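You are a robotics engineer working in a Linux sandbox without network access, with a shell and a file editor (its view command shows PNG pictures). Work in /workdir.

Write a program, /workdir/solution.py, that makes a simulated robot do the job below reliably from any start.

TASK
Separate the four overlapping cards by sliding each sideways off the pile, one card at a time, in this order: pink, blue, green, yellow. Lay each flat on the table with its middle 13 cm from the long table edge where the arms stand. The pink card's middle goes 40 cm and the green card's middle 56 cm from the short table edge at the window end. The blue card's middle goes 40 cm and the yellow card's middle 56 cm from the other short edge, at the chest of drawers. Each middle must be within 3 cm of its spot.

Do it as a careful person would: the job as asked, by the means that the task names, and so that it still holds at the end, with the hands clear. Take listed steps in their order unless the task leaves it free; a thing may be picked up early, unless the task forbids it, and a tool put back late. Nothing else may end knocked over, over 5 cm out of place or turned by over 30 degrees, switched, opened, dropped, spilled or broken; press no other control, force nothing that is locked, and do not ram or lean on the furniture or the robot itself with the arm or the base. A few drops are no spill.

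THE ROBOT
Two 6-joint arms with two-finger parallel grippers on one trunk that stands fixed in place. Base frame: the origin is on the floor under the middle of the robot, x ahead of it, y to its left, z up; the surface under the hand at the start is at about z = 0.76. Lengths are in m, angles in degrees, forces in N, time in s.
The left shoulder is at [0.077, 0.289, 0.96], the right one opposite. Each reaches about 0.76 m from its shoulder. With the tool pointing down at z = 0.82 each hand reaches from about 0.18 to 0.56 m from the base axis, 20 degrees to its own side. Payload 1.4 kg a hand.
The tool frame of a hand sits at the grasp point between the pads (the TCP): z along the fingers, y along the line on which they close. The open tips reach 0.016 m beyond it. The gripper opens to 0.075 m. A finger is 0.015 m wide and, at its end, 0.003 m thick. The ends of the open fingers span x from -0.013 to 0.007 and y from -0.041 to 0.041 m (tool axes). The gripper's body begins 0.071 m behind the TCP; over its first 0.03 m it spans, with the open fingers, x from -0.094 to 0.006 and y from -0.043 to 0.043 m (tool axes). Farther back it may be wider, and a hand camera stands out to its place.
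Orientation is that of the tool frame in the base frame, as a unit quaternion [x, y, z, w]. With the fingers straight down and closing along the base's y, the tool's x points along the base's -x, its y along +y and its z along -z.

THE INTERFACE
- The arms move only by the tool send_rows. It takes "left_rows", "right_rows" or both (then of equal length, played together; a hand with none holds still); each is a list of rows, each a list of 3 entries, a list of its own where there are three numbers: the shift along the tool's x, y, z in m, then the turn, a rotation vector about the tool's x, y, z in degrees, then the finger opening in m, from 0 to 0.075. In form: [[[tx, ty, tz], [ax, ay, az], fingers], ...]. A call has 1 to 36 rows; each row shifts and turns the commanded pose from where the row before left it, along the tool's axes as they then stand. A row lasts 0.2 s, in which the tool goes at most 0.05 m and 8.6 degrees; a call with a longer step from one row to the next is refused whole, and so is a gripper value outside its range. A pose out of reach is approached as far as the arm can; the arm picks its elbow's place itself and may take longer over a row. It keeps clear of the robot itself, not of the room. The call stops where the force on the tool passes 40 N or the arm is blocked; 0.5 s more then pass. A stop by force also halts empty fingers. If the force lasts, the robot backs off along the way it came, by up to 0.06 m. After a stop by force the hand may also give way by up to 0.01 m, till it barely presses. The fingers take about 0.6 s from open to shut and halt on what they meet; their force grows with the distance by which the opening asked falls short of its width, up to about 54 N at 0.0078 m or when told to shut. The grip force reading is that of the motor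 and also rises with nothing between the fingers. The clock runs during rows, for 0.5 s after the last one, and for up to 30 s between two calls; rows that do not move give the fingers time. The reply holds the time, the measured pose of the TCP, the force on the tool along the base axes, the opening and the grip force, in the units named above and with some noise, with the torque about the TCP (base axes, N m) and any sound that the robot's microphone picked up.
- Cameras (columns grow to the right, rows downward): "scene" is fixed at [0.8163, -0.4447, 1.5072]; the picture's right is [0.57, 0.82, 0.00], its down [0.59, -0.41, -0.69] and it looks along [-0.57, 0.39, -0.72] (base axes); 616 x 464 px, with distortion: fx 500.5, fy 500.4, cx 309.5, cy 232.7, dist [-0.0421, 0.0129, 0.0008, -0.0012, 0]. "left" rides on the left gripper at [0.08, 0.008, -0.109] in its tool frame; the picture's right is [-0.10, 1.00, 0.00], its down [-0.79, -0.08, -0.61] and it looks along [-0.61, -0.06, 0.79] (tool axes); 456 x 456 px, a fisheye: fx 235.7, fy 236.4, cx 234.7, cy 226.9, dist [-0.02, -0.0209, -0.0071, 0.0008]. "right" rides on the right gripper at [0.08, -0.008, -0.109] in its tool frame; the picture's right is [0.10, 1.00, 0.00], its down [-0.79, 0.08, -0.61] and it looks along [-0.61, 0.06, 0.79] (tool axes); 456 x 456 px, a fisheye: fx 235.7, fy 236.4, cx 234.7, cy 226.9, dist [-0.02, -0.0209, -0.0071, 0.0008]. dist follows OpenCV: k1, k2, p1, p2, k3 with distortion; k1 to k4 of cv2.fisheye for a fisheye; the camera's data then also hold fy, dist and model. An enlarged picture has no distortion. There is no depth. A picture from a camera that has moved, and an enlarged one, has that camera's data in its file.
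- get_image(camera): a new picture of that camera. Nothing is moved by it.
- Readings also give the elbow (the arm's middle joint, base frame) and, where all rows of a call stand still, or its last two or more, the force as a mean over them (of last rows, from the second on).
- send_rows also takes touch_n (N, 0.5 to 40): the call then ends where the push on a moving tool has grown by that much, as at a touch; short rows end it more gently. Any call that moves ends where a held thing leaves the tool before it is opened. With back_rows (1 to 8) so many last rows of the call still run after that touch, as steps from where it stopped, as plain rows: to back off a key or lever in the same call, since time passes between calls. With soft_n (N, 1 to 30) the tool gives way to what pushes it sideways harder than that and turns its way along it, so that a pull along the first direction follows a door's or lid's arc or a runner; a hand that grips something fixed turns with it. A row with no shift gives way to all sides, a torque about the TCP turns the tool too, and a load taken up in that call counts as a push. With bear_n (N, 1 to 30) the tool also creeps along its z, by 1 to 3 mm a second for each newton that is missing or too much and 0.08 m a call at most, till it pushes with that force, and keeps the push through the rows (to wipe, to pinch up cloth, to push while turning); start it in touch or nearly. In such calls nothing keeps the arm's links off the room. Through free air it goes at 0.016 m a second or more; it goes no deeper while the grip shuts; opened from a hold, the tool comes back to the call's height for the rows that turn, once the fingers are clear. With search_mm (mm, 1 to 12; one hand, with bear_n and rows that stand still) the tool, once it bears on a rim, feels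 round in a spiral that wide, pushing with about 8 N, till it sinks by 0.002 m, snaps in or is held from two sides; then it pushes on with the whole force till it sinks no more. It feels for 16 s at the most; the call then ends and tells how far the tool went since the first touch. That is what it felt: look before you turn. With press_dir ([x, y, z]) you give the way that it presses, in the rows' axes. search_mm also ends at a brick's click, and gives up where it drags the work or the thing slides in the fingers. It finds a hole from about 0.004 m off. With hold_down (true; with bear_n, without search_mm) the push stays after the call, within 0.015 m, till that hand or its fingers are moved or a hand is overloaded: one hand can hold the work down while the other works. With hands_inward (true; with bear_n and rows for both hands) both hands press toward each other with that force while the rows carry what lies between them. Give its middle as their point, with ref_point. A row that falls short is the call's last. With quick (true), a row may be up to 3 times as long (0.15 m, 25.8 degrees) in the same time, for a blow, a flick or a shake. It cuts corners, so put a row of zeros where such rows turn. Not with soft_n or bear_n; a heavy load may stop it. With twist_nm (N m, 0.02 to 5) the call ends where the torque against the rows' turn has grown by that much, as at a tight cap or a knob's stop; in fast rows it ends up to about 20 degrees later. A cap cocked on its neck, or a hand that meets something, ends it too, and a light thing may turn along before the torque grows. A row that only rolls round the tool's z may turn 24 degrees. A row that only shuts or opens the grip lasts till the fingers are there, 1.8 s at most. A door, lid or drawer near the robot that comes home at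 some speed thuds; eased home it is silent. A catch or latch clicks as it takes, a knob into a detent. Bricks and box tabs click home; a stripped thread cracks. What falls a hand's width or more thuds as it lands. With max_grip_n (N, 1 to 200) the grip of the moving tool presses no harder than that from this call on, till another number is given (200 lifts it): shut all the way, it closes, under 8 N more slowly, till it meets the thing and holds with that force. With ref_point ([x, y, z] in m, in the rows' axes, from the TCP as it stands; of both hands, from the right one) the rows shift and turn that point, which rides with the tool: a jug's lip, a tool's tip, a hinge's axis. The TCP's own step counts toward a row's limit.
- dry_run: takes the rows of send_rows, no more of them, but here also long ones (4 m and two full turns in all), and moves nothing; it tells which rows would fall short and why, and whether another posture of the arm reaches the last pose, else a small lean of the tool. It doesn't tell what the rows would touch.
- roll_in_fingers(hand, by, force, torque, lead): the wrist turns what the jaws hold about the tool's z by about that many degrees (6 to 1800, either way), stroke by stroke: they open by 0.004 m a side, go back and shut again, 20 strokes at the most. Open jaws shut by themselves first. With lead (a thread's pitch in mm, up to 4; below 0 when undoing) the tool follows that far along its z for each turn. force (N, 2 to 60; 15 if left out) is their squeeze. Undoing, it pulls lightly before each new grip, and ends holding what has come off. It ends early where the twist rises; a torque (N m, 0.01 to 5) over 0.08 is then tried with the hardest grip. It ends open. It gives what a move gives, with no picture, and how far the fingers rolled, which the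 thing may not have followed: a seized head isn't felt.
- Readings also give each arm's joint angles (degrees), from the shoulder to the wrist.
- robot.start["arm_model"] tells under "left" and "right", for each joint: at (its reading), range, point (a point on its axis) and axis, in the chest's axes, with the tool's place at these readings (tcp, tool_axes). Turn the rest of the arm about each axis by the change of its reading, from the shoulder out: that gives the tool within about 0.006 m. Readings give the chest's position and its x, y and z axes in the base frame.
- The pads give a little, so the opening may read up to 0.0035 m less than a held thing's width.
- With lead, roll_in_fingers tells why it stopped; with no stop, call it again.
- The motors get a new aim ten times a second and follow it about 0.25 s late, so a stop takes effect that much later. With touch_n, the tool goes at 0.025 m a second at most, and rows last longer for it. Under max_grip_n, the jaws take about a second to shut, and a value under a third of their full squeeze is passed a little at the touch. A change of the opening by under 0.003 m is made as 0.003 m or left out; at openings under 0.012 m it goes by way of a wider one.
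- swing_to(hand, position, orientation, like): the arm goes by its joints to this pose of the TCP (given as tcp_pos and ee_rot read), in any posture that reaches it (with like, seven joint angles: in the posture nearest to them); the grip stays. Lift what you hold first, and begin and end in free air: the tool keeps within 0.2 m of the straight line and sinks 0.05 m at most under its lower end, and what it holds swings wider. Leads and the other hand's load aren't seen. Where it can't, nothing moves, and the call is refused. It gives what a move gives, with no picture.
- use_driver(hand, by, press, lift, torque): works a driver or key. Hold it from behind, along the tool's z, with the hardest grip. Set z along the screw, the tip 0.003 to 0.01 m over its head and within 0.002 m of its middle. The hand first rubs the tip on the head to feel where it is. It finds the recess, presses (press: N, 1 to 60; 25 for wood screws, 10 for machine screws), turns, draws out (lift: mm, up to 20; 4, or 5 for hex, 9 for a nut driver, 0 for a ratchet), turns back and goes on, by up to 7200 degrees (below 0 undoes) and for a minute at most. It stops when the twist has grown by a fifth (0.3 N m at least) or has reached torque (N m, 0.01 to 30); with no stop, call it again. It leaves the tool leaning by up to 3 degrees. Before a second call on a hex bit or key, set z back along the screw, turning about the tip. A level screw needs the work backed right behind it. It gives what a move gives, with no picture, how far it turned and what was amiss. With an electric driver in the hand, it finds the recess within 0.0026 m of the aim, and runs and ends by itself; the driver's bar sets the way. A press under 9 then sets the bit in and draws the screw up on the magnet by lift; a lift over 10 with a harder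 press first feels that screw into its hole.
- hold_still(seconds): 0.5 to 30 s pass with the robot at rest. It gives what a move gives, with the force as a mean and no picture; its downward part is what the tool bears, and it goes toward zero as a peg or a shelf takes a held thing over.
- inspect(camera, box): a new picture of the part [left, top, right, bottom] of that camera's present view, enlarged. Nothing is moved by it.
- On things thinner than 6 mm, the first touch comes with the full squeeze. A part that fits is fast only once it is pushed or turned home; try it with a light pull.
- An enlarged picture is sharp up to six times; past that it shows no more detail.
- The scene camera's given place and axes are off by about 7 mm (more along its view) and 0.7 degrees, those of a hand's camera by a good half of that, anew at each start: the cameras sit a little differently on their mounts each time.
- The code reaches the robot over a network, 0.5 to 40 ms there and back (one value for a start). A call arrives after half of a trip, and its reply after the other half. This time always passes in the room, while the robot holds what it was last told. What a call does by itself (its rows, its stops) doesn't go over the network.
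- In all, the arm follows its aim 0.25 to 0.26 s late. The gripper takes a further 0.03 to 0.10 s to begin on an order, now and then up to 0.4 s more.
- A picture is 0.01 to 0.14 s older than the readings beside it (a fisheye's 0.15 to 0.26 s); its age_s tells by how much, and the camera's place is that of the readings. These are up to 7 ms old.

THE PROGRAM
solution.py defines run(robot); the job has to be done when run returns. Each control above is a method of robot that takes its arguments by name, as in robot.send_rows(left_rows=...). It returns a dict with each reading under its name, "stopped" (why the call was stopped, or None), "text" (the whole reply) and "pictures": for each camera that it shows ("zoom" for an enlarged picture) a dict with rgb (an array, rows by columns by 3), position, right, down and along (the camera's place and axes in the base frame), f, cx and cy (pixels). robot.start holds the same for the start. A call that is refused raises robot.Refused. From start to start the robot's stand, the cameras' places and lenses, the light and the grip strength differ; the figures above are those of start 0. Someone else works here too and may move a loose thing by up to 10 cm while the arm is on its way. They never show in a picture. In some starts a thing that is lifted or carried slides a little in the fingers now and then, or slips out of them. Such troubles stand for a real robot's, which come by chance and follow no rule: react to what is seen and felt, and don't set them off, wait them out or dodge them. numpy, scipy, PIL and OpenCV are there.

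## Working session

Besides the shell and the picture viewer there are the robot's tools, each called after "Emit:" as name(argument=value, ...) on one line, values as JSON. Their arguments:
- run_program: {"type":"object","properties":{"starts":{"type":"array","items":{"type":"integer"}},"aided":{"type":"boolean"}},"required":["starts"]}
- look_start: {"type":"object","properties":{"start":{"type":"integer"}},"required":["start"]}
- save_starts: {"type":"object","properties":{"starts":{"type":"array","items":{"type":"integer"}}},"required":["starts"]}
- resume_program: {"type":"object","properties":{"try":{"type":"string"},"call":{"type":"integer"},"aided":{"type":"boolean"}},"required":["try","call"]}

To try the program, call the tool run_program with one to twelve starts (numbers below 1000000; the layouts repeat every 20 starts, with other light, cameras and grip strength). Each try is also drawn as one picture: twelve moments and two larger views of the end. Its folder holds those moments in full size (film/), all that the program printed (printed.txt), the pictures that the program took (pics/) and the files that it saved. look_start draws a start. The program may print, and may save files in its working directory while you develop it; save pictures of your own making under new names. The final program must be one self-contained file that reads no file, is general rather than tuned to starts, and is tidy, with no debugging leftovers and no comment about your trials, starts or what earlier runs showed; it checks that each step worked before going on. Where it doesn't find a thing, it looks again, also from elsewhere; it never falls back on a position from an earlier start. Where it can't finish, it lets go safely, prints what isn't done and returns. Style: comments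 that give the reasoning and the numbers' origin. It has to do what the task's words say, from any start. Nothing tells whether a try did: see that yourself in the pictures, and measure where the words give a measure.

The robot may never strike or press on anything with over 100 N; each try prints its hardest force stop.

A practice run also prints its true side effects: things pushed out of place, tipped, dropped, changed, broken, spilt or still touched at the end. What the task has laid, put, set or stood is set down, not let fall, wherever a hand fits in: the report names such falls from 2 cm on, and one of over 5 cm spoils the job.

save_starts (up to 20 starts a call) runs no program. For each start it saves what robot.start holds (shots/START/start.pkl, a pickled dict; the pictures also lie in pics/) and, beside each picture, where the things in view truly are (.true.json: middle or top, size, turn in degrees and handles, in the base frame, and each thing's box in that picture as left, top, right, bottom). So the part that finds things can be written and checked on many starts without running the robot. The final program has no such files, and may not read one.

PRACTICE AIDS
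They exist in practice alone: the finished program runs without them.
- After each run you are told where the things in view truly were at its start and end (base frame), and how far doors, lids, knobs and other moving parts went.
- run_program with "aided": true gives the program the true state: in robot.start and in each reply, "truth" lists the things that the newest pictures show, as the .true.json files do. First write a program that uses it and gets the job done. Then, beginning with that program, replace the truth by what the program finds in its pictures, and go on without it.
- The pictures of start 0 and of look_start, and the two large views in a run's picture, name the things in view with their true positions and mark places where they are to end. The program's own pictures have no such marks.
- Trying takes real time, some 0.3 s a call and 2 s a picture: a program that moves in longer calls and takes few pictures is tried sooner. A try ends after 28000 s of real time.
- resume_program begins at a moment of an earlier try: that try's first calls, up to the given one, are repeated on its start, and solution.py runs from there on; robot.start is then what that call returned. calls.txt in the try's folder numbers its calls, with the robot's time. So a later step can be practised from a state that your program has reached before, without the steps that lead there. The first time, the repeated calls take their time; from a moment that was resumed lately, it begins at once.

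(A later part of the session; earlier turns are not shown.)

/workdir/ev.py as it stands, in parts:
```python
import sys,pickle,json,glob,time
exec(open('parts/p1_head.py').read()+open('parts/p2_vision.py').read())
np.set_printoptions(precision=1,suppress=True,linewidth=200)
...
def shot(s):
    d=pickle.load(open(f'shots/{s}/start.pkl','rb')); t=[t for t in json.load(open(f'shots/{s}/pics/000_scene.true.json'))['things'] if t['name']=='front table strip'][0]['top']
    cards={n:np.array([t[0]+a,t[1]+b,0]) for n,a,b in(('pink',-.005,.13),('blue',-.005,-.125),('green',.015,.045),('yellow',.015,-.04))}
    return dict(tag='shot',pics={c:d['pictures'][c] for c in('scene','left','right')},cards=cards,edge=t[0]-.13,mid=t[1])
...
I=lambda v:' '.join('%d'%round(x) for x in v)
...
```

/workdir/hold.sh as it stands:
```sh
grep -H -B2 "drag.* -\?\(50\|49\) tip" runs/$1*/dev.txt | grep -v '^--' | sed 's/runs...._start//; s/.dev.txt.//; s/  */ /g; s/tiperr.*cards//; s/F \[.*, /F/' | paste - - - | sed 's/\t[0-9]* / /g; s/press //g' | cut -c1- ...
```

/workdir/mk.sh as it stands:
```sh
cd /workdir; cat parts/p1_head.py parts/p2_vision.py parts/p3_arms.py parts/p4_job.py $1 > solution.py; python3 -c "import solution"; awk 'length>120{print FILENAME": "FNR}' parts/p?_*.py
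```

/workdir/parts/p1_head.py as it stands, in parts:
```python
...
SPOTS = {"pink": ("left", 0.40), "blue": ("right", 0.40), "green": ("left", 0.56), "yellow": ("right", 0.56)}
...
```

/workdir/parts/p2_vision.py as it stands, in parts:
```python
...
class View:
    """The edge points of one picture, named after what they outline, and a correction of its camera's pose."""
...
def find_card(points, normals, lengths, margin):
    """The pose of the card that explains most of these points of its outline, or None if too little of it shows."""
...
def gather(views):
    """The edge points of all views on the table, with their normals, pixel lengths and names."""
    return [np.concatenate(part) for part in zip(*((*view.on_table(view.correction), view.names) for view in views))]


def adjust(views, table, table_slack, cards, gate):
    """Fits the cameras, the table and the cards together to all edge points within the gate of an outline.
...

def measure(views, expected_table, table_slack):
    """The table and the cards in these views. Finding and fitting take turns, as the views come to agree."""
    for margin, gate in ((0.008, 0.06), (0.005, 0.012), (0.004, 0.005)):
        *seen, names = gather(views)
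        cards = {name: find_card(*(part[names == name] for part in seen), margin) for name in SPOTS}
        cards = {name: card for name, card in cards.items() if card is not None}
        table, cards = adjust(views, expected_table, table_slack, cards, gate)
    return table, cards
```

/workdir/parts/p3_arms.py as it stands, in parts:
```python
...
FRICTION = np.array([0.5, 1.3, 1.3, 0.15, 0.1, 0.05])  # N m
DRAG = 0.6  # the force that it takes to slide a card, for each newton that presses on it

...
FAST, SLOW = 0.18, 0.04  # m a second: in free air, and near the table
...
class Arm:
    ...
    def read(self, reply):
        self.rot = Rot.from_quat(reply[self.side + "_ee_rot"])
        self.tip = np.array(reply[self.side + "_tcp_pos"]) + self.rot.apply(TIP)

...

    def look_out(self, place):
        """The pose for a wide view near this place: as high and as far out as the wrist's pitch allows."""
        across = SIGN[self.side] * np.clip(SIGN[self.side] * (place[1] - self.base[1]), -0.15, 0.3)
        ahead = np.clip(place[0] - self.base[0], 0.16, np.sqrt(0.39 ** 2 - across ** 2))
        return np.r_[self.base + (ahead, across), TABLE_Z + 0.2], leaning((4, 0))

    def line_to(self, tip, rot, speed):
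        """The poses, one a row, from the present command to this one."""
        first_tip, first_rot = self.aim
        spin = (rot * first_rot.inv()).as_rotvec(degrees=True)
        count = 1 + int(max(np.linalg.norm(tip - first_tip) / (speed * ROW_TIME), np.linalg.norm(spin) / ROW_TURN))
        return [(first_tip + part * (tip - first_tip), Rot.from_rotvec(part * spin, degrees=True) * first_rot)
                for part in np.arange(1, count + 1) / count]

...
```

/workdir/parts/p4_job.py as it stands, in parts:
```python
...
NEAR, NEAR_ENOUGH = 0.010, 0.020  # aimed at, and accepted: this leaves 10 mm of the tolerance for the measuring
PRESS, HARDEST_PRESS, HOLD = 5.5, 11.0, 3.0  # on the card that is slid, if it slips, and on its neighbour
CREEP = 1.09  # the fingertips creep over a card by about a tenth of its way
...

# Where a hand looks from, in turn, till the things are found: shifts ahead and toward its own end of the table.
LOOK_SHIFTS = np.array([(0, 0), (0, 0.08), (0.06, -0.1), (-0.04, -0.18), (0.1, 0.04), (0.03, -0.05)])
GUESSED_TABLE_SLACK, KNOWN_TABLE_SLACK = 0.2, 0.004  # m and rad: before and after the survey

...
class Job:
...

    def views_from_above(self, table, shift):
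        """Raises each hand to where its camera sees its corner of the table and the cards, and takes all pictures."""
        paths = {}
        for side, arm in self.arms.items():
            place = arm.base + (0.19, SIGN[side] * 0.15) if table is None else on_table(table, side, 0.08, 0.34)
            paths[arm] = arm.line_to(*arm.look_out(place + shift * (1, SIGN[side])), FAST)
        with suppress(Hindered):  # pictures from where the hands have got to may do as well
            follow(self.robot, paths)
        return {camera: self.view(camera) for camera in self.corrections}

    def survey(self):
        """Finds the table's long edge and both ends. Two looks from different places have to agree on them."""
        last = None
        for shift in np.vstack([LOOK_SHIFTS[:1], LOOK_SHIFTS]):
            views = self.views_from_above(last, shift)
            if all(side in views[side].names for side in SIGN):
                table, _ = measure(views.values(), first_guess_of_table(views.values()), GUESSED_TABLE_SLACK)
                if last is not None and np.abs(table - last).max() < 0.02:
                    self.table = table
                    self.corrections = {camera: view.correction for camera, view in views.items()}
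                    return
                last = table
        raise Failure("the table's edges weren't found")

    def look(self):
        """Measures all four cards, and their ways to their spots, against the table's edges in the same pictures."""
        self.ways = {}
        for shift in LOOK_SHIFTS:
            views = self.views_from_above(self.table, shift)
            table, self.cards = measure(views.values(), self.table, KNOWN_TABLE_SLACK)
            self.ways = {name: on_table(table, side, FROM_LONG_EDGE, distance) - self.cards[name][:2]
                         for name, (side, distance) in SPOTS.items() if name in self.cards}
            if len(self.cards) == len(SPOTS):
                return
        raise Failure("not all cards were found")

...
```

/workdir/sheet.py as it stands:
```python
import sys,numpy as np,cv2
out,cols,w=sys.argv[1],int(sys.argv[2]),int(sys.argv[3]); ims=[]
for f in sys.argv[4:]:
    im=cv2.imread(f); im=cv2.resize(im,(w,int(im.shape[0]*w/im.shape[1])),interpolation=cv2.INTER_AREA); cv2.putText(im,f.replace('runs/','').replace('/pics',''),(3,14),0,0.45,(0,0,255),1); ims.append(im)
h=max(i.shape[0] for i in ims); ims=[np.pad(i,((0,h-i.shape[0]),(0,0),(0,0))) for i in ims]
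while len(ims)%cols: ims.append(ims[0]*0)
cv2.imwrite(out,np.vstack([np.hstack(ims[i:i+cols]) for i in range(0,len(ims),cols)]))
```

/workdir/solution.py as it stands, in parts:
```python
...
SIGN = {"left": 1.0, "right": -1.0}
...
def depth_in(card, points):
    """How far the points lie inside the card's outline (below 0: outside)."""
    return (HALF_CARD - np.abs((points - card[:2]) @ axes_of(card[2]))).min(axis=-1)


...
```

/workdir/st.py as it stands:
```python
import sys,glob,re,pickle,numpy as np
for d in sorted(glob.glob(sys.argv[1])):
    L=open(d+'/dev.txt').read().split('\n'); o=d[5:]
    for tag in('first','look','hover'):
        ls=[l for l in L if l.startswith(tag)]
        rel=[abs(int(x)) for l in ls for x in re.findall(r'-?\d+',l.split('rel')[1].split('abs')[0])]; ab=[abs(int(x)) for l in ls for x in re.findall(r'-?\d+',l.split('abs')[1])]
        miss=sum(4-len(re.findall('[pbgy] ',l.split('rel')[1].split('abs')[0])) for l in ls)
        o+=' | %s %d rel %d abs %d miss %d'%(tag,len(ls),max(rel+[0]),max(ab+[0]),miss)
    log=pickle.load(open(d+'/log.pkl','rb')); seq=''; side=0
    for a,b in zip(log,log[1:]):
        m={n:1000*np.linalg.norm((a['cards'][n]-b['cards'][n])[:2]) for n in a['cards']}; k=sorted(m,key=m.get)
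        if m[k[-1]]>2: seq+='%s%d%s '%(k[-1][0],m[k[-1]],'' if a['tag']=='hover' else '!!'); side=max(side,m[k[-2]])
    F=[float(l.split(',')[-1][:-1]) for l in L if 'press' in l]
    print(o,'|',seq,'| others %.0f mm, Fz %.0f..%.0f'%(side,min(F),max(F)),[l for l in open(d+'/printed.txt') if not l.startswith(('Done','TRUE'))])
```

Emit:
run_program(starts=[11,7,15,12], aided=true)

```text
start 11: the program ran to its end; ended at 281 s after 157 calls; force stops 0; side effects: none; picture: runs/013_start11/film.png
truly, at the start (base frame, m): blank card middle [0.44, 0.13, 0.76], turned -90.0 degrees; front table strip top [0.445, 0.0, 0.76], turned -90.0 degrees; blank card middle [0.44, -0.125, 0.761], turned -90.0 degrees; blank card middle [0.46, 0.045, 0.761], turned -90.0 degrees; blank card middle [0.46, -0.04, 0.761], turned -90.0 degrees; label strip middle [0.592, -0.437, 0.76], its own corners [[0.595, -0.4, 0.761], [0.58, -0.472, 0.761], [0.589, -0.474, 0.761], [0.604, -0.402, 0.761]], 100% lying open; blending brush middle [0.725, -0.179, 0.772], turned 9.0 degrees; blending brush middle [0.728, -0.244, 0.772], turned -1.0 degrees; blending brush middle [0.737, -0.21, 0.772], turned -5.0 degrees; blending brush middle [0.726, -0.273, 0.772], turned 1.0 degrees; label strip middle [0.624, -0.452, 0.761], its own corners [[0.615, -0.418, 0.762], [0.624, -0.487, 0.762], [0.633, -0.486, 0.762], [0.624, -0.417, 0.762]], 100% lying open; blending brush middle [0.729, -0.303, 0.772], turned 5.0 degrees; label strip middle [0.652, -0.441, 0.761], its own corners [[0.653, -0.406, 0.762], [0.642, -0.475, 0.763], [0.651, -0.476, 0.763], [0.662, -0.407, 0.762]], 100% lying open; blending brush middle [0.722, -0.329, 0.772], turned 4.0 degrees
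truly, at the end (base frame, m): blank card middle [0.447, 0.385, 0.76], turned -92.0 degrees; front table strip top [0.445, 0.0, 0.76], turned -90.0 degrees; blank card middle [0.449, -0.381, 0.76], turned -94.0 degrees; blank card middle [0.437, 0.218, 0.76], turned -83.0 degrees; blank card middle [0.447, -0.219, 0.76], turned -93.0 degrees; label strip middle [0.592, -0.437, 0.76], its own corners [[0.595, -0.4, 0.761], [0.58, -0.472, 0.761], [0.589, -0.474, 0.761], [0.604, -0.402, 0.761]], 100% lying open; label strip middle [0.624, -0.452, 0.761], its own corners [[0.615, -0.418, 0.762], [0.624, -0.487, 0.762], [0.633, -0.486, 0.762], [0.624, -0.417, 0.762]], 100% lying open; label strip middle [0.652, -0.441, 0.761], its own corners [[0.653, -0.406, 0.762], [0.642, -0.475, 0.763], [0.651, -0.476, 0.763], [0.662, -0.407, 0.762]], 100% lying open; adhesive clip middle [0.631, -0.598, 0.765], turned -10.0 degrees; label strip middle [0.68, -0.463, 0.76], its own corners [[0.666, -0.428, 0.761], [0.685, -0.501, 0.761], [0.693, -0.498, 0.761], [0.675, -0.426, 0.761]], 100% lying open; clip tray middle [0.645, -0.6, 0.768], turned -90.0 degrees; blank card middle [0.7, 0.515, 0.76], turned -86.0 degrees; blending brush middle [0.722, -0.329, 0.772], turned 4.0 degrees; blending brush middle [0.729, -0.303, 0.772], turned 5.0 degrees; blending brush middle [0.744, -0.353, 0.772], turned 7.0 degrees; blank card middle [0.69, 0.665, 0.76], turned -97.0 degrees
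truly, parts that move: first lower clip tongue turns from 0 (shut) to 28 (open) degrees: -0 at the start, -0 to -0 on the way, -0 at the end; loose clip tongue turns from 0 (shut) to 28 (open) degrees: -0 at the start, -0 to -0 on the way, -0 at the end; loose clip tongue turns from 0 (shut) to 28 (open) degrees: -0 at the start, -0 to -0 on the way, -0 at the end; loose clip tongue turns from 0 (shut) to 28 (open) degrees: -0 at the start, -0 to -0 on the way, -0 at the end
Done: the pink card is 0.4 cm from its spot.
Done: the blue card is 0.6 cm from its spot.
Done: the green card is 0.9 cm from its spot.
Done: the yellow card is 0.2 cm from its spot.
TRUE ERR p 2 5|b 4 -1|g -8 -2|y 2 1

start 7: the program ran to its end; ended at 281 s after 152 calls; force stops 0; side effects: none; picture: runs/013_start7/film.png
truly, at the start (base frame, m): blank card middle [0.49, 0.08, 0.76], turned -90.0 degrees; front table strip top [0.495, -0.05, 0.76], turned -90.0 degrees; blank card middle [0.49, -0.175, 0.761], turned -90.0 degrees; blank card middle [0.51, -0.005, 0.761], turned -90.0 degrees; blank card middle [0.51, -0.09, 0.761], turned -90.0 degrees
truly, at the end (base frame, m): blank card middle [0.492, 0.327, 0.76], turned -89.0 degrees; front table strip top [0.495, -0.05, 0.76], turned -90.0 degrees; blank card middle [0.491, -0.419, 0.76], turned -92.0 degrees; blank card middle [0.494, 0.171, 0.76], turned -84.0 degrees; blank card middle [0.496, -0.27, 0.76], turned -93.0 degrees; label strip middle [0.642, -0.487, 0.76], its own corners [[0.645, -0.451, 0.761], [0.63, -0.522, 0.761], [0.639, -0.524, 0.761], [0.654, -0.452, 0.761]], 100% lying open; label strip middle [0.674, -0.502, 0.761], its own corners [[0.665, -0.468, 0.762], [0.674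, -0.537, 0.762], [0.683, -0.536, 0.762], [0.674, -0.467, 0.762]], 100% lying open; label strip middle [0.702, -0.491, 0.761], its own corners [[0.703, -0.456, 0.762], [0.692, -0.525, 0.763], [0.701, -0.526, 0.763], [0.712, -0.457, 0.762]], 100% lying open; blank card middle [0.75, 0.465, 0.76], turned -86.0 degrees; label strip middle [0.73, -0.513, 0.76], its own corners [[0.716, -0.478, 0.761], [0.735, -0.551, 0.761], [0.743, -0.548, 0.761], [0.725, -0.476, 0.761]], 100% lying open; clip tray middle [0.695, -0.65, 0.768], turned -90.0 degrees; label strip middle [0.762, -0.506, 0.761], its own corners [[0.741, -0.475, 0.761], [0.775, -0.542, 0.761], [0.783, -0.537, 0.761], [0.749, -0.471, 0.761]], 100% lying open; blank card middle [0.74, 0.615, 0.76], turned -97.0 degrees
truly, parts that move: first lower clip tongue turns from 0 (shut) to 28 (open) degrees: -0 at the start, -0 to -0 on the way, -0 at the end; loose clip tongue turns from 0 (shut) to 28 (open) degrees: -0 at the start, -0 to -0 on the way, -0 at the end; loose clip tongue turns from 0 (shut) to 28 (open) degrees: -0 at the start, -0 to -0 on the way, -0 at the end; loose clip tongue turns from 0 (shut) to 28 (open) degrees: -0 at the start, -0 to -0 on the way, -0 at the end; loose clip tongue turns from 0 (shut) to 28 (open) degrees: -0 at the start, -0 to -0 on the way, -0 at the end
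Done: the pink card is 0.5 cm from its spot.
Done: the blue card is 1.3 cm from its spot.
Done: the green card is 0.2 cm from its spot.
Done: the yellow card is 0.2 cm from its spot.
TRUE ERR p -3 -3|b -4 11|g -1 1|y 1 0

start 15: the program ran to its end; ended at 299 s after 173 calls; force stops 0; side effects: none; picture: runs/013_start15/film.png
truly, at the start (base frame, m): blank card middle [0.49, 0.08, 0.76], turned -90.0 degrees; front table strip top [0.495, -0.05, 0.76], turned -90.0 degrees; blank card middle [0.49, -0.175, 0.761], turned -90.0 degrees; blank card middle [0.51, -0.005, 0.761], turned -90.0 degrees; blank card middle [0.51, -0.09, 0.761], turned -90.0 degrees; blank card middle [0.75, 0.465, 0.76], turned -86.0 degrees; blank card middle [0.74, 0.615, 0.76], turned -97.0 degrees
truly, at the end (base frame, m): blank card middle [0.495, 0.325, 0.76], turned -89.0 degrees; front table strip top [0.495, -0.05, 0.76], turned -90.0 degrees; blank card middle [0.491, -0.416, 0.76], turned -94.0 degrees; blank card middle [0.495, 0.166, 0.76], turned -88.0 degrees; blank card middle [0.497, -0.267, 0.76], turned -92.0 degrees; label strip middle [0.642, -0.487, 0.76], its own corners [[0.645, -0.451, 0.761], [0.63, -0.522, 0.761], [0.639, -0.524, 0.761], [0.654, -0.452, 0.761]], 100% lying open; label strip middle [0.674, -0.502, 0.761], its own corners [[0.665, -0.468, 0.762], [0.674, -0.537, 0.762], [0.683, -0.536, 0.762], [0.674, -0.467, 0.762]], 100% lying open; label strip middle [0.702, -0.491, 0.761], its own corners [[0.703, -0.456, 0.762], [0.692, -0.525, 0.763], [0.701, -0.526, 0.763], [0.712, -0.457, 0.762]], 100% lying open; blank card middle [0.75, 0.465, 0.76], turned -86.0 degrees; adhesive clip middle [0.681, -0.648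, 0.765], turned -10.0 degrees; adhesive clip middle [0.707, -0.618, 0.765], turned -78.0 degrees; label strip middle [0.73, -0.513, 0.76], its own corners [[0.716, -0.478, 0.761], [0.735, -0.551, 0.761], [0.743, -0.548, 0.761], [0.725, -0.476, 0.761]], 100% lying open; clip tray middle [0.695, -0.65, 0.768], turned -90.0 degrees; adhesive clip middle [0.712, -0.651, 0.765], turned 5.0 degrees; adhesive clip middle [0.706, -0.68, 0.765], turned -110.0 degrees; label strip middle [0.762, -0.506, 0.761], its own corners [[0.741, -0.475, 0.761], [0.775, -0.542, 0.761], [0.783, -0.537, 0.761], [0.749, -0.471, 0.761]], 100% lying open
truly, parts that move: fourth lower clip tongue turns from 0 (shut) to 28 (open) degrees: -0 at the start, -0 to -0 on the way, -0 at the end; fifth lower clip tongue turns from 0 (shut) to 28 (open) degrees: -0 at the start, -0 to -0 on the way, -0 at the end; third lower clip tongue turns from 0 (shut) to 28 (open) degrees: -0 at the start, -0 to -0 on the way, -0 at the end; sixth lower clip tongue turns from 0 (shut) to 28 (open) degrees: -0 at the start, -0 to -0 on the way, -0 at the end; second lower clip tongue turns from 0 (shut) to 28 (open) degrees: -0 at the start, -0 to -0 on the way, -0 at the end; first lower clip tongue turns from 0 (shut) to 28 (open) degrees: -0 at the start, -0 to -0 on the way, -0 at the end; loose clip tongue turns from 0 (shut) to 28 (open) degrees: -0 at the start, -0 to -0 on the way, -0 at the end; loose clip tongue turns from 0 (shut) to 28 (open) degrees: -0 at the start, -0 to -0 on the way, -0 at the end
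Done: the pink card is 0.4 cm from its spot.
Done: the blue card is 1.2 cm from its spot.
Done: the green card is 0.3 cm from its spot.
Done: the yellow card is 0.2 cm from its spot.
TRUE ERR p 0 -5|b -4 14|g 0 -4|y 2 3

start 12: the program ran to its end; ended at 252 s after 144 calls; force stops 0; side effects: none; picture: runs/013_start12/film.png
truly, at the start (base frame, m): blank card middle [0.49, 0.13, 0.76], turned -90.0 degrees; front table strip top [0.495, 0.0, 0.76], turned -90.0 degrees; blank card middle [0.49, -0.125, 0.761], turned -90.0 degrees; blank card middle [0.51, 0.045, 0.761], turned -90.0 degrees; blank card middle [0.51, -0.04, 0.761], turned -90.0 degrees; label strip middle [0.642, -0.437, 0.76], its own corners [[0.645, -0.401, 0.761], [0.63, -0.472, 0.761], [0.639, -0.474, 0.761], [0.654, -0.402, 0.761]], 100% lying open
truly, at the end (base frame, m): blank card middle [0.496, 0.375, 0.76], turned -92.0 degrees; front table strip top [0.495, 0.0, 0.76], turned -90.0 degrees; blank card middle [0.499, -0.383, 0.76], turned -91.0 degrees; blank card middle [0.496, 0.217, 0.76], turned -82.0 degrees; blank card middle [0.499, -0.22, 0.76], turned -93.0 degrees; label strip middle [0.642, -0.437, 0.76], its own corners [[0.645, -0.401, 0.761], [0.63, -0.472, 0.761], [0.639, -0.474, 0.761], [0.654, -0.402, 0.761]], 100% lying open; label strip middle [0.674, -0.452, 0.761], its own corners [[0.665, -0.418, 0.762], [0.674, -0.487, 0.762], [0.683, -0.486, 0.762], [0.674, -0.417, 0.762]], 100% lying open; label strip middle [0.702, -0.441, 0.761], its own corners [[0.703, -0.406, 0.762], [0.692, -0.475, 0.763], [0.701, -0.476, 0.763], [0.712, -0.407, 0.762]], 100% lying open; adhesive clip middle [0.681, -0.598, 0.765], turned -10.0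 degrees; label strip middle [0.73, -0.463, 0.76], its own corners [[0.716, -0.428, 0.761], [0.735, -0.501, 0.761], [0.743, -0.498, 0.761], [0.725, -0.426, 0.761]], 100% lying open; clip tray middle [0.695, -0.6, 0.768], turned -90.0 degrees; blank card middle [0.75, 0.515, 0.76], turned -86.0 degrees; label strip middle [0.762, -0.456, 0.761], its own corners [[0.741, -0.425, 0.761], [0.775, -0.492, 0.761], [0.783, -0.487, 0.761], [0.749, -0.421, 0.761]], 100% lying open; blending brush middle [0.772, -0.329, 0.772], turned 4.0 degrees; blank card middle [0.74, 0.665, 0.76], turned -97.0 degrees
truly, parts that move: loose clip tongue turns from 0 (shut) to 28 (open) degrees: -0 at the start, -0 to -0 on the way, -0 at the end; loose clip tongue turns from 0 (shut) to 28 (open) degrees: -0 at the start, -0 to -0 on the way, -0 at the end; loose clip tongue turns from 0 (shut) to 28 (open) degrees: -0 at the start, -0 to -0 on the way, -0 at the end; loose clip tongue turns from 0 (shut) to 28 (open) degrees: -0 at the start, -0 to -0 on the way, -0 at the end
Done: the pink card is 0.5 cm from its spot.
Done: the blue card is 0.7 cm from its spot.
Done: the green card is 0.4 cm from its spot.
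Done: the yellow card is 0.4 cm from its spot.
TRUE ERR p 1 -5|b 4 -3|g 1 -3|y 4 0
```

```bash
cd /workdir && python3 st.py 'runs/013*'; sh hold.sh 013; python3 sheet.py v/a.png 2 720 runs/013*/touch.png
```

```text
013_start11 | first 2 rel 21 abs 23 miss 0 | look 9 rel 7 abs 4 miss 0 | hover 8 rel 13 abs 6 miss 0 | p40 p196 p21 b47 b209 g41 g130 y180  | others 3 mm, Fz 3..7 []
013_start12 | first 2 rel 5 abs 6 miss 0 | look 8 rel 5 abs 7 miss 0 | hover 7 rel 4 abs 7 miss 0 | p32 p213 b48 b210 g38 g132 y181  | others 2 mm, Fz 3..6 []
013_start15 | first 2 rel 10 abs 9 miss 0 | look 10 rel 5 abs 12 miss 0 | hover 9 rel 20 abs 25 miss 1 | p27 p50 p168 b45 b196 g34 g138 y171 y13  | others 3 mm, Fz 2..7 []
013_start7 | first 2 rel 8 abs 6 miss 0 | look 9 rel 2 abs 5 miss 0 | hover 8 rel 9 abs 5 miss 0 | p48 p199 b51 b193 g49 g128 y174 y11  | others 4 mm, Fz 3..6 []
11 right 3.0 0 -2 z 8 4 2 1 1 F3.3] left 5.5 -3 2 z 11 6 3 2 2 F5.8] drag 1 50  p -2 39 -5°|g -1 2 2°
11 left 3.0 0 3 z 11 10 9 F2.8] right 5.5 -2 0 z 9 4 1 0 0 F6.6] drag 1 -50  b 2 -47 -1°
11 right 3.0 1 -4 z 11 5 1 0 0 F2.7] left 5.5 -1 3 z 11 7 5 4 4 F5.6] drag -4 50  g -6 41 5°
12 right 3.0 -1 -1 z 12 6 0 -1 -1 F2.9] left 5.5 -2 1 z 11 6 1 1 0 F4.8] drag 1 50  p 1 31 -4°
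12 left 3.0 2 1 z 10 6 2 2 2 F2.9] right 5.5 -4 0 z 8 4 0 0 -1 F6.0] drag 1 -50  b 3 -47 2°
12 right 3.0 -1 -4 z 10 5 0 -1 -1 F3.2] left 5.5 0 2 z 11 6 2 2 1 F5.6] drag -4 50  g -2 37 6°
15 right 3.0 -1 -5 z 10 8 7 7 F3.6] left 5.5 -4 -1 z 12 7 3 2 2 F4.1] drag 2 50  p -1 27 -4°
15 right 3.0 -2 -5 z 7 7 7 F2.9] left 5.5 -4 -1 z 12 7 2 2 1 F5.0] drag 2 50  p 1 49 -2°
15 left 3.0 1 2 z 10 9 9 F2.3] right 5.5 -3 -2 z 9 6 3 3 2 F5.4] drag 1 -50  b -2 -44 -2°
15 right 3.0 -5 -4 z 9 5 5 5 F3.0] left 5.5 -3 -1 z 9 7 6 5 F6.6] drag -4 50  g -2 33 -1°
7 right 3.0 -1 -1 z 10 7 7 7 F2.9] left 5.5 -1 1 z 11 7 4 3 3 F5.1] drag 2 50  p 0 47 -3°
7 left 3.0 3 1 z 13 13 12 F4.1] right 5.5 -1 -1 z 11 5 3 3 2 F4.4] drag 1 -50  b -3 -49 0°
7 right 3.0 -2 -3 z 10 4 3 3 F3.0] left 5.5 -1 3 z 11 8 8 7 F5.6] drag -4 50  g -3 48 4°
```

View /workdir/v/a.png

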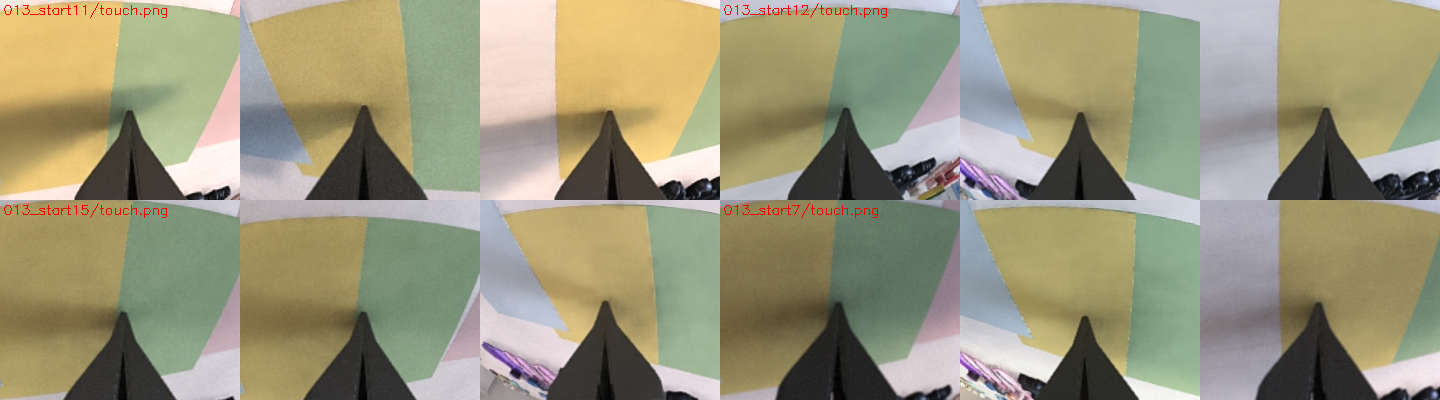

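```bash
cd /workdir && sed -i 's/= 5.5, 11.0, 3.0/= 6.5, 12.0, 3.0/' parts/p4_job.py && sed -i 's/^DRAG = 0.6 /DRAG = 0.55 /' parts/p3_arms.py; grep -v "press\|drag" runs/013_start15/dev.txt | sed 's/rel.*abs//' | cut -c1-70 | paste - - ; head -2 runs/013_start11/dev.txt
```

```text
first 8.1s len 1548  -7 -7|-9 -9|-8 -8|-8 -8	first 4.7s len 1554  -4 -7|-6 -9|-5 -8|-6 -8
look 2.5s len 1553  -4 -7|-6 -11|-5 -8|-6 -9	hover 3.3s len 1554  -4 -5|-7 -5|-5 -5|-6 -5
look 2.6s len 1554  -3 -6|-6 -11|-5 -7|-6 -9	hover 4.1s len 1554  -4 -4|-7 -4|-5 -4|-6 -5
look 3.2s len 1558  -3 -6|-6 -10|-4 -6|-6 -8	hover 2.4s len 1554  -3 -4|-6 -5|-4 -4|-5 -5
look 3.1s len 1560  -2 -6|-7 -9|-5 -7|-6 -8	hover 3.6s len 1554  -1 -5|-6 -6|-4 -6|-5 -6
look 3.7s len 1560  -2 -7|-7 -9|-5 -8|-6 -7	hover 3.0s len 1554  -2 -2|-7 -2|-5 -3|-6 -2
look 3.7s len 1558  -2 -7|-8 -11|-5 -8|-6 -8	hover 3.2s len 1554  -1 -5|-4 -6|-5 -6
look 3.8s len 1558  -2 -7|-8 -12|-5 -8|-5 -8	hover 2.8s len 1554  -1 -5|-8 -8|-4 -6|-5 -6
look 4.1s len 1560  -2 -6|-8 -11|-4 -6|-6 -8	hover 2.5s len 1554  -3 -1|11 -25|-5 -1|-6 -2
look 3.9s len 1561  -2 -6|-8 -11|-4 -6|-7 -10	hover 3.1s len 1554  -2 -3|-9 -5|-4 -3|-8 -5
look 3.9s len 1561  -2 -6|-8 -10|-4 -6|-8 -10	
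first 6.4s len 1558 rel p 1 0|b 0 -1|g 0 1|y 0 21  abs -2 0|-2 1|-3 1|-2 23
first 4.4s len 1556 rel p 0 -2|b -1 -6|g -1 -2|y -1 -5  abs -1 0|0 1|-1 0|0 2
```

Emit:
save_starts(starts=[20,21,22,23,24,25,26,27,28,29,30,31,32,33,34,35,36,37,38,39])

```text
shots/20: start.pkl, pics/000_scene.true.json, pics/000_right.true.json, pics/000_left.true.json
shots/21: start.pkl, pics/000_scene.true.json, pics/000_right.true.json, pics/000_left.true.json
shots/22: start.pkl, pics/000_scene.true.json, pics/000_right.true.json, pics/000_left.true.json
shots/23: start.pkl, pics/000_scene.true.json, pics/000_right.true.json, pics/000_left.true.json
shots/24: start.pkl, pics/000_scene.true.json, pics/000_right.true.json, pics/000_left.true.json
shots/25: start.pkl, pics/000_scene.true.json, pics/000_right.true.json, pics/000_left.true.json
shots/26: start.pkl, pics/000_scene.true.json, pics/000_right.true.json, pics/000_left.true.json
shots/27: start.pkl, pics/000_scene.true.json, pics/000_right.true.json, pics/000_left.true.json
shots/28: start.pkl, pics/000_scene.true.json, pics/000_right.true.json, pics/000_left.true.json
shots/29: start.pkl, pics/000_scene.true.json, pics/000_right.true.json, pics/000_left.true.json
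shots/30: start.pkl, pics/000_scene.true.json, pics/000_right.true.json, pics/000_left.true.json
shots/31: start.pkl, pics/000_scene.true.json, pics/000_right.true.json, pics/000_left.true.json
shots/32: start.pkl, pics/000_scene.true.json, pics/000_right.true.json, pics/000_left.true.json
shots/33: start.pkl, pics/000_scene.true.json, pics/000_right.true.json, pics/000_left.true.json
shots/34: start.pkl, pics/000_scene.true.json, pics/000_right.true.json, pics/000_left.true.json
shots/35: start.pkl, pics/000_scene.true.json, pics/000_right.true.json, pics/000_left.true.json
shots/36: start.pkl, pics/000_scene.true.json, pics/000_right.true.json, pics/000_left.true.json
shots/37: start.pkl, pics/000_scene.true.json, pics/000_right.true.json, pics/000_left.true.json
shots/38: start.pkl, pics/000_scene.true.json, pics/000_right.true.json, pics/000_left.true.json
shots/39: start.pkl, pics/000_scene.true.json, pics/000_right.true.json, pics/000_left.true.json
```

```bash
cd /workdir && cat > shots.py <<'E'
from ev import *
from multiprocessing import Pool
def one(s):
    e=shot(s); T=np.array([0,e['edge'],e['mid']+.78,e['mid']-.78]); o=''
    for cams in (('scene','left','right'),('scene',)):
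        views=[View(c,e['pics'][c],np.zeros(6),T) for c in cams]
        table,cards=measure(views,T,0.004)
        d={n:1000*(cards[n]-e['cards'][n])[:2] for n in cards}; m=np.median(list(d.values()),0) if d else 0
        bad=[n[0]+(':'+I(d[n]-m) if n in d else ':none') for n in SPOTS if n not in d or np.abs(d[n]-m).max()>5]
        if bad or np.abs(m).max()>14: o+=' %d cams: %s drift %s;'%(len(cams),bad,I(m))
    return '%d%s\n'%(s,o) if o else ''
if __name__=='__main__': print(''.join(Pool(2).map(one,range(int(sys.argv[1]),int(sys.argv[2])))))
E
OMP_NUM_THREADS=1 python3 shots.py 0 40; python3 show.py runs/013_start15/log.pkl 17; cp v/a.png v/b.png; python3 show.py runs/013_start11/log.pkl 0; python3 -c "
import cv2,numpy as np
a=cv2.imread('v/a.png')[:,350:1100];b=cv2.imread('v/b.png')[:,:750]
b=np.pad(b,((0,a.shape[0]-b.shape[0]),(0,0),(0,0)));cv2.imwrite('v/a.png',cv2.resize(np.hstack([a,b]),None,fx=.7,fy=.7,interpolation=cv2.INTER_AREA))"
```

```text
2 1 cams: [] drift 0 -15;
6 1 cams: [] drift 0 -18;
13 1 cams: [] drift -1 -17;
22 1 cams: [] drift 1 14;
31 1 cams: [] drift -1 -18;

hover [('pink', '0 10'), ('blue', '20 -19'), ('green', '-1 10'), ('yellow', '0 3')]
first [('pink', '1 0'), ('blue', '0 -1'), ('green', '0 1'), ('yellow', '0 21')]
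```

View /workdir/v/a.png

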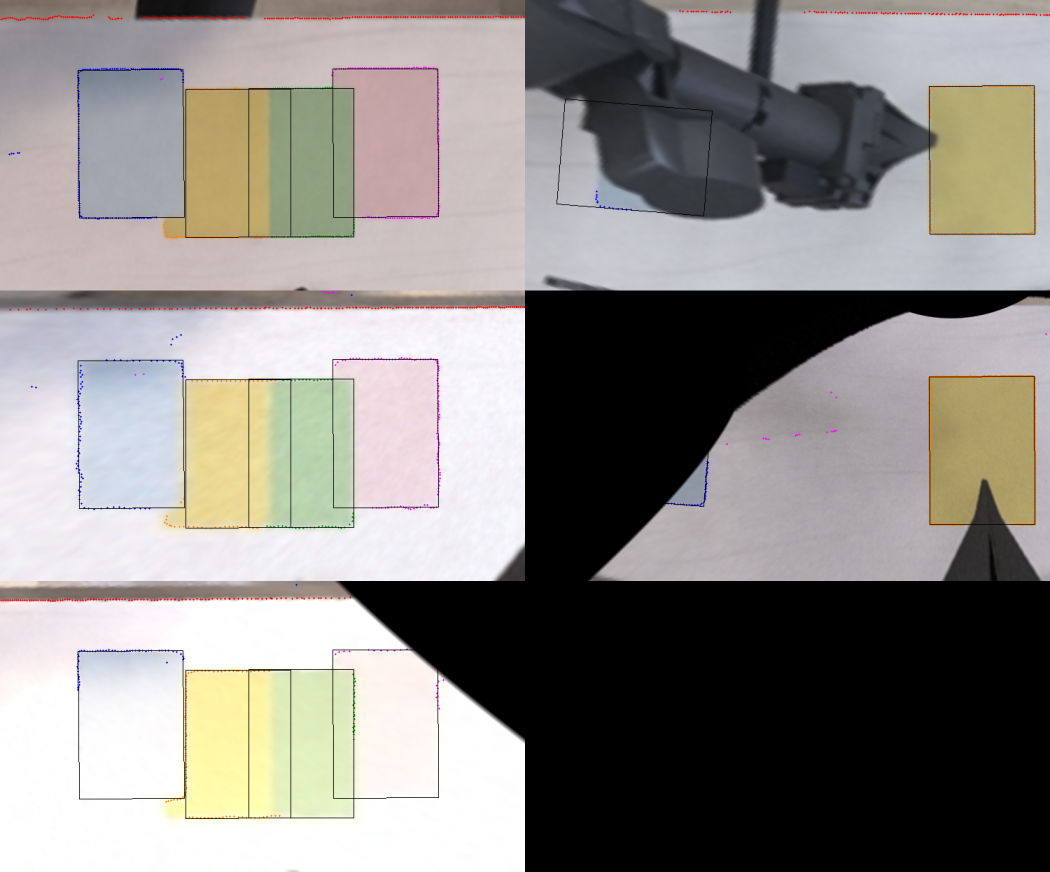

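```bash
cd /workdir && python3 - <<'E'
s=open('parts/p2_vision.py').read()
def rep(a,b):
    global s
    assert s.count(a)==1,a
    s=s.replace(a,b)
i=s.index('def measure(')
s=s[:i]+'''def find_cards(views, rough_cards, margin):
    """The cards that show in the views."""
    points, normals, lengths, names = gather(views)
    # In glare a pale card looks like the bare table: an edge that faces into another card is no outline.
    for name, card in rough_cards.items():
        names[(names != name) & (depth_in(card, points + margin * normals) > 0)] = ""
    cards = {name: find_card(*(part[names == name] for part in (points, normals, lengths)), margin) for name in SPOTS}
    return {name: card for name, card in cards.items() if card is not None}


def measure(views, expected_table, table_slack):
    """The table and the cards in these views. Finding and fitting take turns, as the views come to agree."""
    cards = {}
    for margin, gate in ((0.008, 0.06), (0.005, 0.012), (0.004, 0.005)):  # from the cameras' errors to 2 or 3 px
        table, cards = adjust(views, expected_table, table_slack, find_cards(views, cards, margin), gate)
    return table, cards
'''
open('parts/p2_vision.py','w').write(s)
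s=open('parts/p3_arms.py').read()
rep('''    def look_out(self, place):
        """The pose for a wide view near this place: as high and as far out as the wrist's pitch allows."""
''','''    def look_out(self, place, height):
        """The pose for a view from near this place: on the arm's own side, where the wrist can still point down."""
''')
rep("TABLE_Z + 0.2]","TABLE_Z + height]")
open('parts/p3_arms.py','w').write(s)
s=open('parts/p4_job.py').read()
i,j=s.index('# Where a hand looks from'),s.index('GUESSED_TABLE_SLACK,')
s=s[:i]+'''# Where a hand looks from, in turn, till the things are found: its shift ahead, its shift toward its own end of
# the table, and its height. From low down the table fills the picture, and sunlit cards aren't washed out.
LOOKS_AT_TABLE = [(0, 0, 0.2), (0, 0, 0.2), (0, 0.08, 0.2), (0.04, -0.05, 0.2), (0.1, 0.04, 0.2),
                  (0, 0.14, 0.15), (-0.04, 0, 0.2), (0, -0.12, 0.2)]
LOOKS_AT_CARDS = [(0, 0, 0.2), (0.03, -0.1, 0.1), (0.03, -0.2, 0.12), (0.06, -0.05, 0.06), (0, 0.08, 0.2),
                  (0.1, -0.12, 0.2), (0.05, -0.2, 0.06)]
'''+s[j:]
rep("def views_from_above(self, table, shift):","def views_from_above(self, table, ahead, outward, height):")
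rep('''            paths[arm] = arm.line_to(*arm.look_out(place + shift * (1, SIGN[side])), FAST)
''','''            paths[arm] = arm.line_to(*arm.look_out(place + (ahead, SIGN[side] * outward), height), FAST)
''')
rep('''            place = arm.base +''','''            # The camera, 8 cm behind the fingers, is best right over the long edge: the top's front face is hidden.
            place = arm.base +''')
rep('''        for shift in np.vstack([LOOK_SHIFTS[:1], LOOK_SHIFTS]):
            views = self.views_from_above(last, shift)''','''        for look in LOOKS_AT_TABLE:
            views = self.views_from_above(last, *look)''')
rep('''        for shift in LOOK_SHIFTS:
            views = self.views_from_above(self.table, shift)''','''        for look in LOOKS_AT_CARDS:
            views = self.views_from_above(self.table, *look)''')
open('parts/p4_job.py','w').write(s)
E
python3 ev.py 'runs/013_start11/log.pkl'; sh mk.sh; sed -n '/^# -* laying/,$p' solution.py
```

```text
013_start11 first [['l', 'l'], ['l', 'r']] 6.9s len 1558 rel ['1 1', '0 -1', '0 1', '0 0'] abs -2 0
013_start11 first [['l', 'l'], ['l', 'r']] 5.3s len 1556 rel ['0 -2', '-1 -6', '-1 -2', '-1 -5'] abs -1 0
013_start11 look [['l', 'l'], ['l', 'r']] 4.2s len 1555 rel ['0 -1', '0 -7', '-1 -2', '-1 -6'] abs -1 1
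# ---------------------------------------------------------------- laying the cards out

NEAR, NEAR_ENOUGH = 0.010, 0.020  # aimed at, and accepted: this leaves 10 mm of the tolerance for the measuring
PRESS, HARDEST_PRESS, HOLD = 6.5, 12.0, 3.0  # on the card that is slid, if it slips, and on its neighbour
CREEP = 1.09  # the fingertips creep over a card by about a tenth of its way
# A look follows as soon as a card is off the pile (they overlap by 2 cm), and before it gets to its spot.
STROKE_OFF_PILE, LONGEST_STROKE = 0.05, 0.22
MOST_STROKES = 30  # three a card will do where nothing goes wrong

# Where a hand looks from, in turn, till the things are found: its shift ahead, its shift toward its own end of
# the table, and its height. From low down the table fills the picture, and sunlit cards aren't washed out.
LOOKS_AT_TABLE = [(0, 0, 0.2), (0, 0, 0.2), (0, 0.08, 0.2), (0.04, -0.05, 0.2), (0.1, 0.04, 0.2),
                  (0, 0.14, 0.15), (-0.04, 0, 0.2), (0, -0.12, 0.2)]
LOOKS_AT_CARDS = [(0, 0, 0.2), (0.03, -0.1, 0.1), (0.03, -0.2, 0.12), (0.06, -0.05, 0.06), (0, 0.08, 0.2),
                  (0.1, -0.12, 0.2), (0.05, -0.2, 0.06)]
GUESSED_TABLE_SLACK, KNOWN_TABLE_SLACK = 0.2, 0.004  # m and rad: before and after the survey


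def on_table(table, side, from_long_edge, from_short_edge):
    """The place that lies so far from the long edge and from the short edge at this side."""
    short_edge = table[2] if side == "left" else table[3]
    return axes_of(table[0]) @ (table[1] + from_long_edge, short_edge - SIGN[side] * from_short_edge)


def points_on(card):
    """A grid of 3 mm over the card."""
    grid = np.stack(np.meshgrid(np.linspace(-1, 1, 51), np.linspace(-1, 1, 37)), -1).reshape(-1, 2)
    return (grid * HALF_CARD) @ axes_of(card[2]).T + card[:2]


def place_to_press(card, others, way):
    """Near the card's middle, so that it doesn't turn, but 4 cm from its outline and from other cards if it can."""
    points = points_on(card)
    room = np.min([depth_in(card, points)] + [-depth_in(other, points) for other in others], axis=0).clip(max=0.04)
    best = card[:2] - (CREEP - 1) * way / 2  # from here the fingertips creep across the middle
    return points[np.argmax(room - 0.2 * np.linalg.norm(points - best, axis=1))]


def place_to_hold(card, others):
    """Where to hold down the neighbour that overlaps the card most, well away from the card; None if it lies free."""
    overlaps = [(depth_in(other, points_on(card)) > -0.003).sum() for other in others]
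    if not any(overlaps):
        return None
    neighbour = others[np.argmax(overlaps)]
    points = points_on(neighbour)
    # Near the overlap the hold would clamp a card that lies below, and near the outline it might miss.
    points = points[depth_in(neighbour, points) > 0.03]
    return points[np.argmax(-depth_in(card, points) - 0.2 * np.linalg.norm(points - neighbour[:2], axis=1))]


class Job:
    """What is known of the table, the cards and the cameras, and the steps that lay the cards out."""

    def __init__(self, robot):
        self.robot = robot
        self.arms = {side: Arm(robot, side) for side in SIGN}
        self.corrections = {camera: np.zeros(6) for camera in ("scene", *SIGN)}
        self.table = None
        self.cards, self.ways = {}, {}  # by the last look: each card's pose and its way to its spot

    def view(self, camera):
        picture = self.robot.get_image(camera=camera)["pictures"][camera]
        return View(camera, picture, self.corrections[camera], self.table)

    def views_from_above(self, table, ahead, outward, height):
        """Raises each hand to where its camera sees its corner of the table and the cards, and takes all pictures."""
        paths = {}
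        for side, arm in self.arms.items():
            # The camera, 8 cm behind the fingers, is best right over the long edge: the top's front face is hidden.
            place = arm.base + (0.19, SIGN[side] * 0.15) if table is None else on_table(table, side, 0.08, 0.34)
            paths[arm] = arm.line_to(*arm.look_out(place + (ahead, SIGN[side] * outward), height), FAST)
        with suppress(Hindered):  # pictures from where the hands have got to may do as well
            follow(self.robot, paths)
        return {camera: self.view(camera) for camera in self.corrections}

    def survey(self):
        """Finds the table's long edge and both ends. Two looks from different places have to agree on them."""
        last = None
        for look in LOOKS_AT_TABLE:
            views = self.views_from_above(last, *look)
            if all(side in views[side].names for side in SIGN):
                table, _ = measure(views.values(), first_guess_of_table(views.values()), GUESSED_TABLE_SLACK)
                if last is not None and np.abs(table - last).max() < 0.02:
                    self.table = table
                    self.corrections = {camera: view.correction for camera, view in views.items()}
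                    return
                last = table
        raise Failure("the table's edges weren't found")

    def look(self):
        """Measures all four cards, and their ways to their spots, against the table's edges in the same pictures."""
        self.ways = {}
        for look in LOOKS_AT_CARDS:
            views = self.views_from_above(self.table, *look)
            table, self.cards = measure(views.values(), self.table, KNOWN_TABLE_SLACK)
            self.ways = {name: on_table(table, side, FROM_LONG_EDGE, distance) - self.cards[name][:2]
                         for name, (side, distance) in SPOTS.items() if name in self.cards}
            if len(self.cards) == len(SPOTS):
                return
        raise Failure("not all cards were found")

    def close_up(self, arms):
        """With these hands over the cards: how far a card has been moved since the look, and the fingertips' errors.

        The fingertips lie up to 15 mm from where they are read. A hand's camera rides with them, and shows that."""
        views = {camera: self.view(camera) for camera in ("scene", *(arm.side for arm in arms))}
        _, cards = measure(views.values(), self.table, KNOWN_TABLE_SLACK)
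        shifts = [card[:2] - self.cards[name][:2] for name, card in cards.items()] or [np.zeros(2)]
        drift = np.median(shifts, axis=0)  # what all cards share is a shift of the whole fit
        errors = {arm: (views[arm.side].error_at(arm.tip)[:2] - drift).clip(-0.02, 0.02) for arm in arms}
        return np.linalg.norm(shifts, axis=1).max(), errors

    def stroke(self, name, force, check):
        """Slides the card toward its spot. Returns how far it should have gone, or 0 if it wasn't touched."""
        side = SPOTS[name][0]
        mover, holder = self.arms[side], self.arms[OTHER[side]]
        card, others = self.cards[name], [self.cards[other] for other in SPOTS if other != name]
        hold = place_to_hold(card, others)
        length = min(np.linalg.norm(self.ways[name]), LONGEST_STROKE if hold is None else STROKE_OFF_PILE)
        way = self.ways[name] * length / np.linalg.norm(self.ways[name])
        place = place_to_press(card, others, way)
        # Leaning apart by 5 and 18 degrees, the hands clear each other with their fingertips 9 cm apart.
        rot = mover.posture([place, place + CREEP * way], sideways=5)
        presses = {}
        if hold is not None and SIGN[side] * (place - hold)[1] > 0.09:
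            presses[holder] = hold, holder.posture([hold], sideways=18), HOLD
        presses[mover] = place, rot, force
        try:
            follow(self.robot, {arm: arm.line_to(np.r_[at, HOVER_Z], lean, FAST)
                                for arm, (at, lean, _) in presses.items()})
            moved_by, errors = self.close_up(presses)
            if check and moved_by > 0.025:  # a half hidden card may seem to have moved by its overlap
                return 0.0
            for arm, (at, lean, load) in presses.items():
                arm.press(at - errors[arm], lean, load)
            mover.drag(CREEP * way, rot, force)
            return length
        except Hindered as why:
            print(f"A stroke on the {name} card was broken off: {why}")
            return 0.0
        finally:
            mover.let_go()
            holder.let_go()

    def lay_out(self):
        """Works on the first card in the task's order that isn't at its spot, till none is left."""
        limits, forces = dict.fromkeys(SPOTS, NEAR), dict.fromkeys(SPOTS, PRESS)
        check = True
        self.look()
        for _ in range(MOST_STROKES):
            for name in SPOTS:
                miss = np.linalg.norm(self.ways[name])
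                if miss > limits[name]:
                    break
                limits[name] = NEAR_ENOUGH  # a card that is laid is only touched again if it has been moved
            else:
                return
            length = self.stroke(name, forces[name], check)
            check = length > 0  # a doubtful close-up mustn't hold up the work twice running
            self.look()
            if length and miss < NEAR_ENOUGH:
                limits[name] = NEAR_ENOUGH  # the soft arm does no better than with one small correction
            elif length and miss - np.linalg.norm(self.ways[name]) < length / 2:
                forces[name] = min(1.4 * forces[name], HARDEST_PRESS)  # the card slipped under the fingers

    def report(self):
        for name in SPOTS:
            if name not in self.ways:
                print(f"Not done: where the {name} card lies isn't known.")
                continue
            miss = np.linalg.norm(self.ways[name])
            verdict = "Done" if miss < TOLERANCE else "Not done"
            print(f"{verdict}: the {name} card is {100 * miss:.1f} cm from its spot.")


def run(robot):
    job = Job(robot)
    try:
        job.survey()
        job.lay_out()
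    except (Failure, robot.Refused) as why:
        print(f"The job was given up: {why}")
        for arm in job.arms.values():
            with suppress(Failure, robot.Refused):
                arm.let_go()
    job.report()
```

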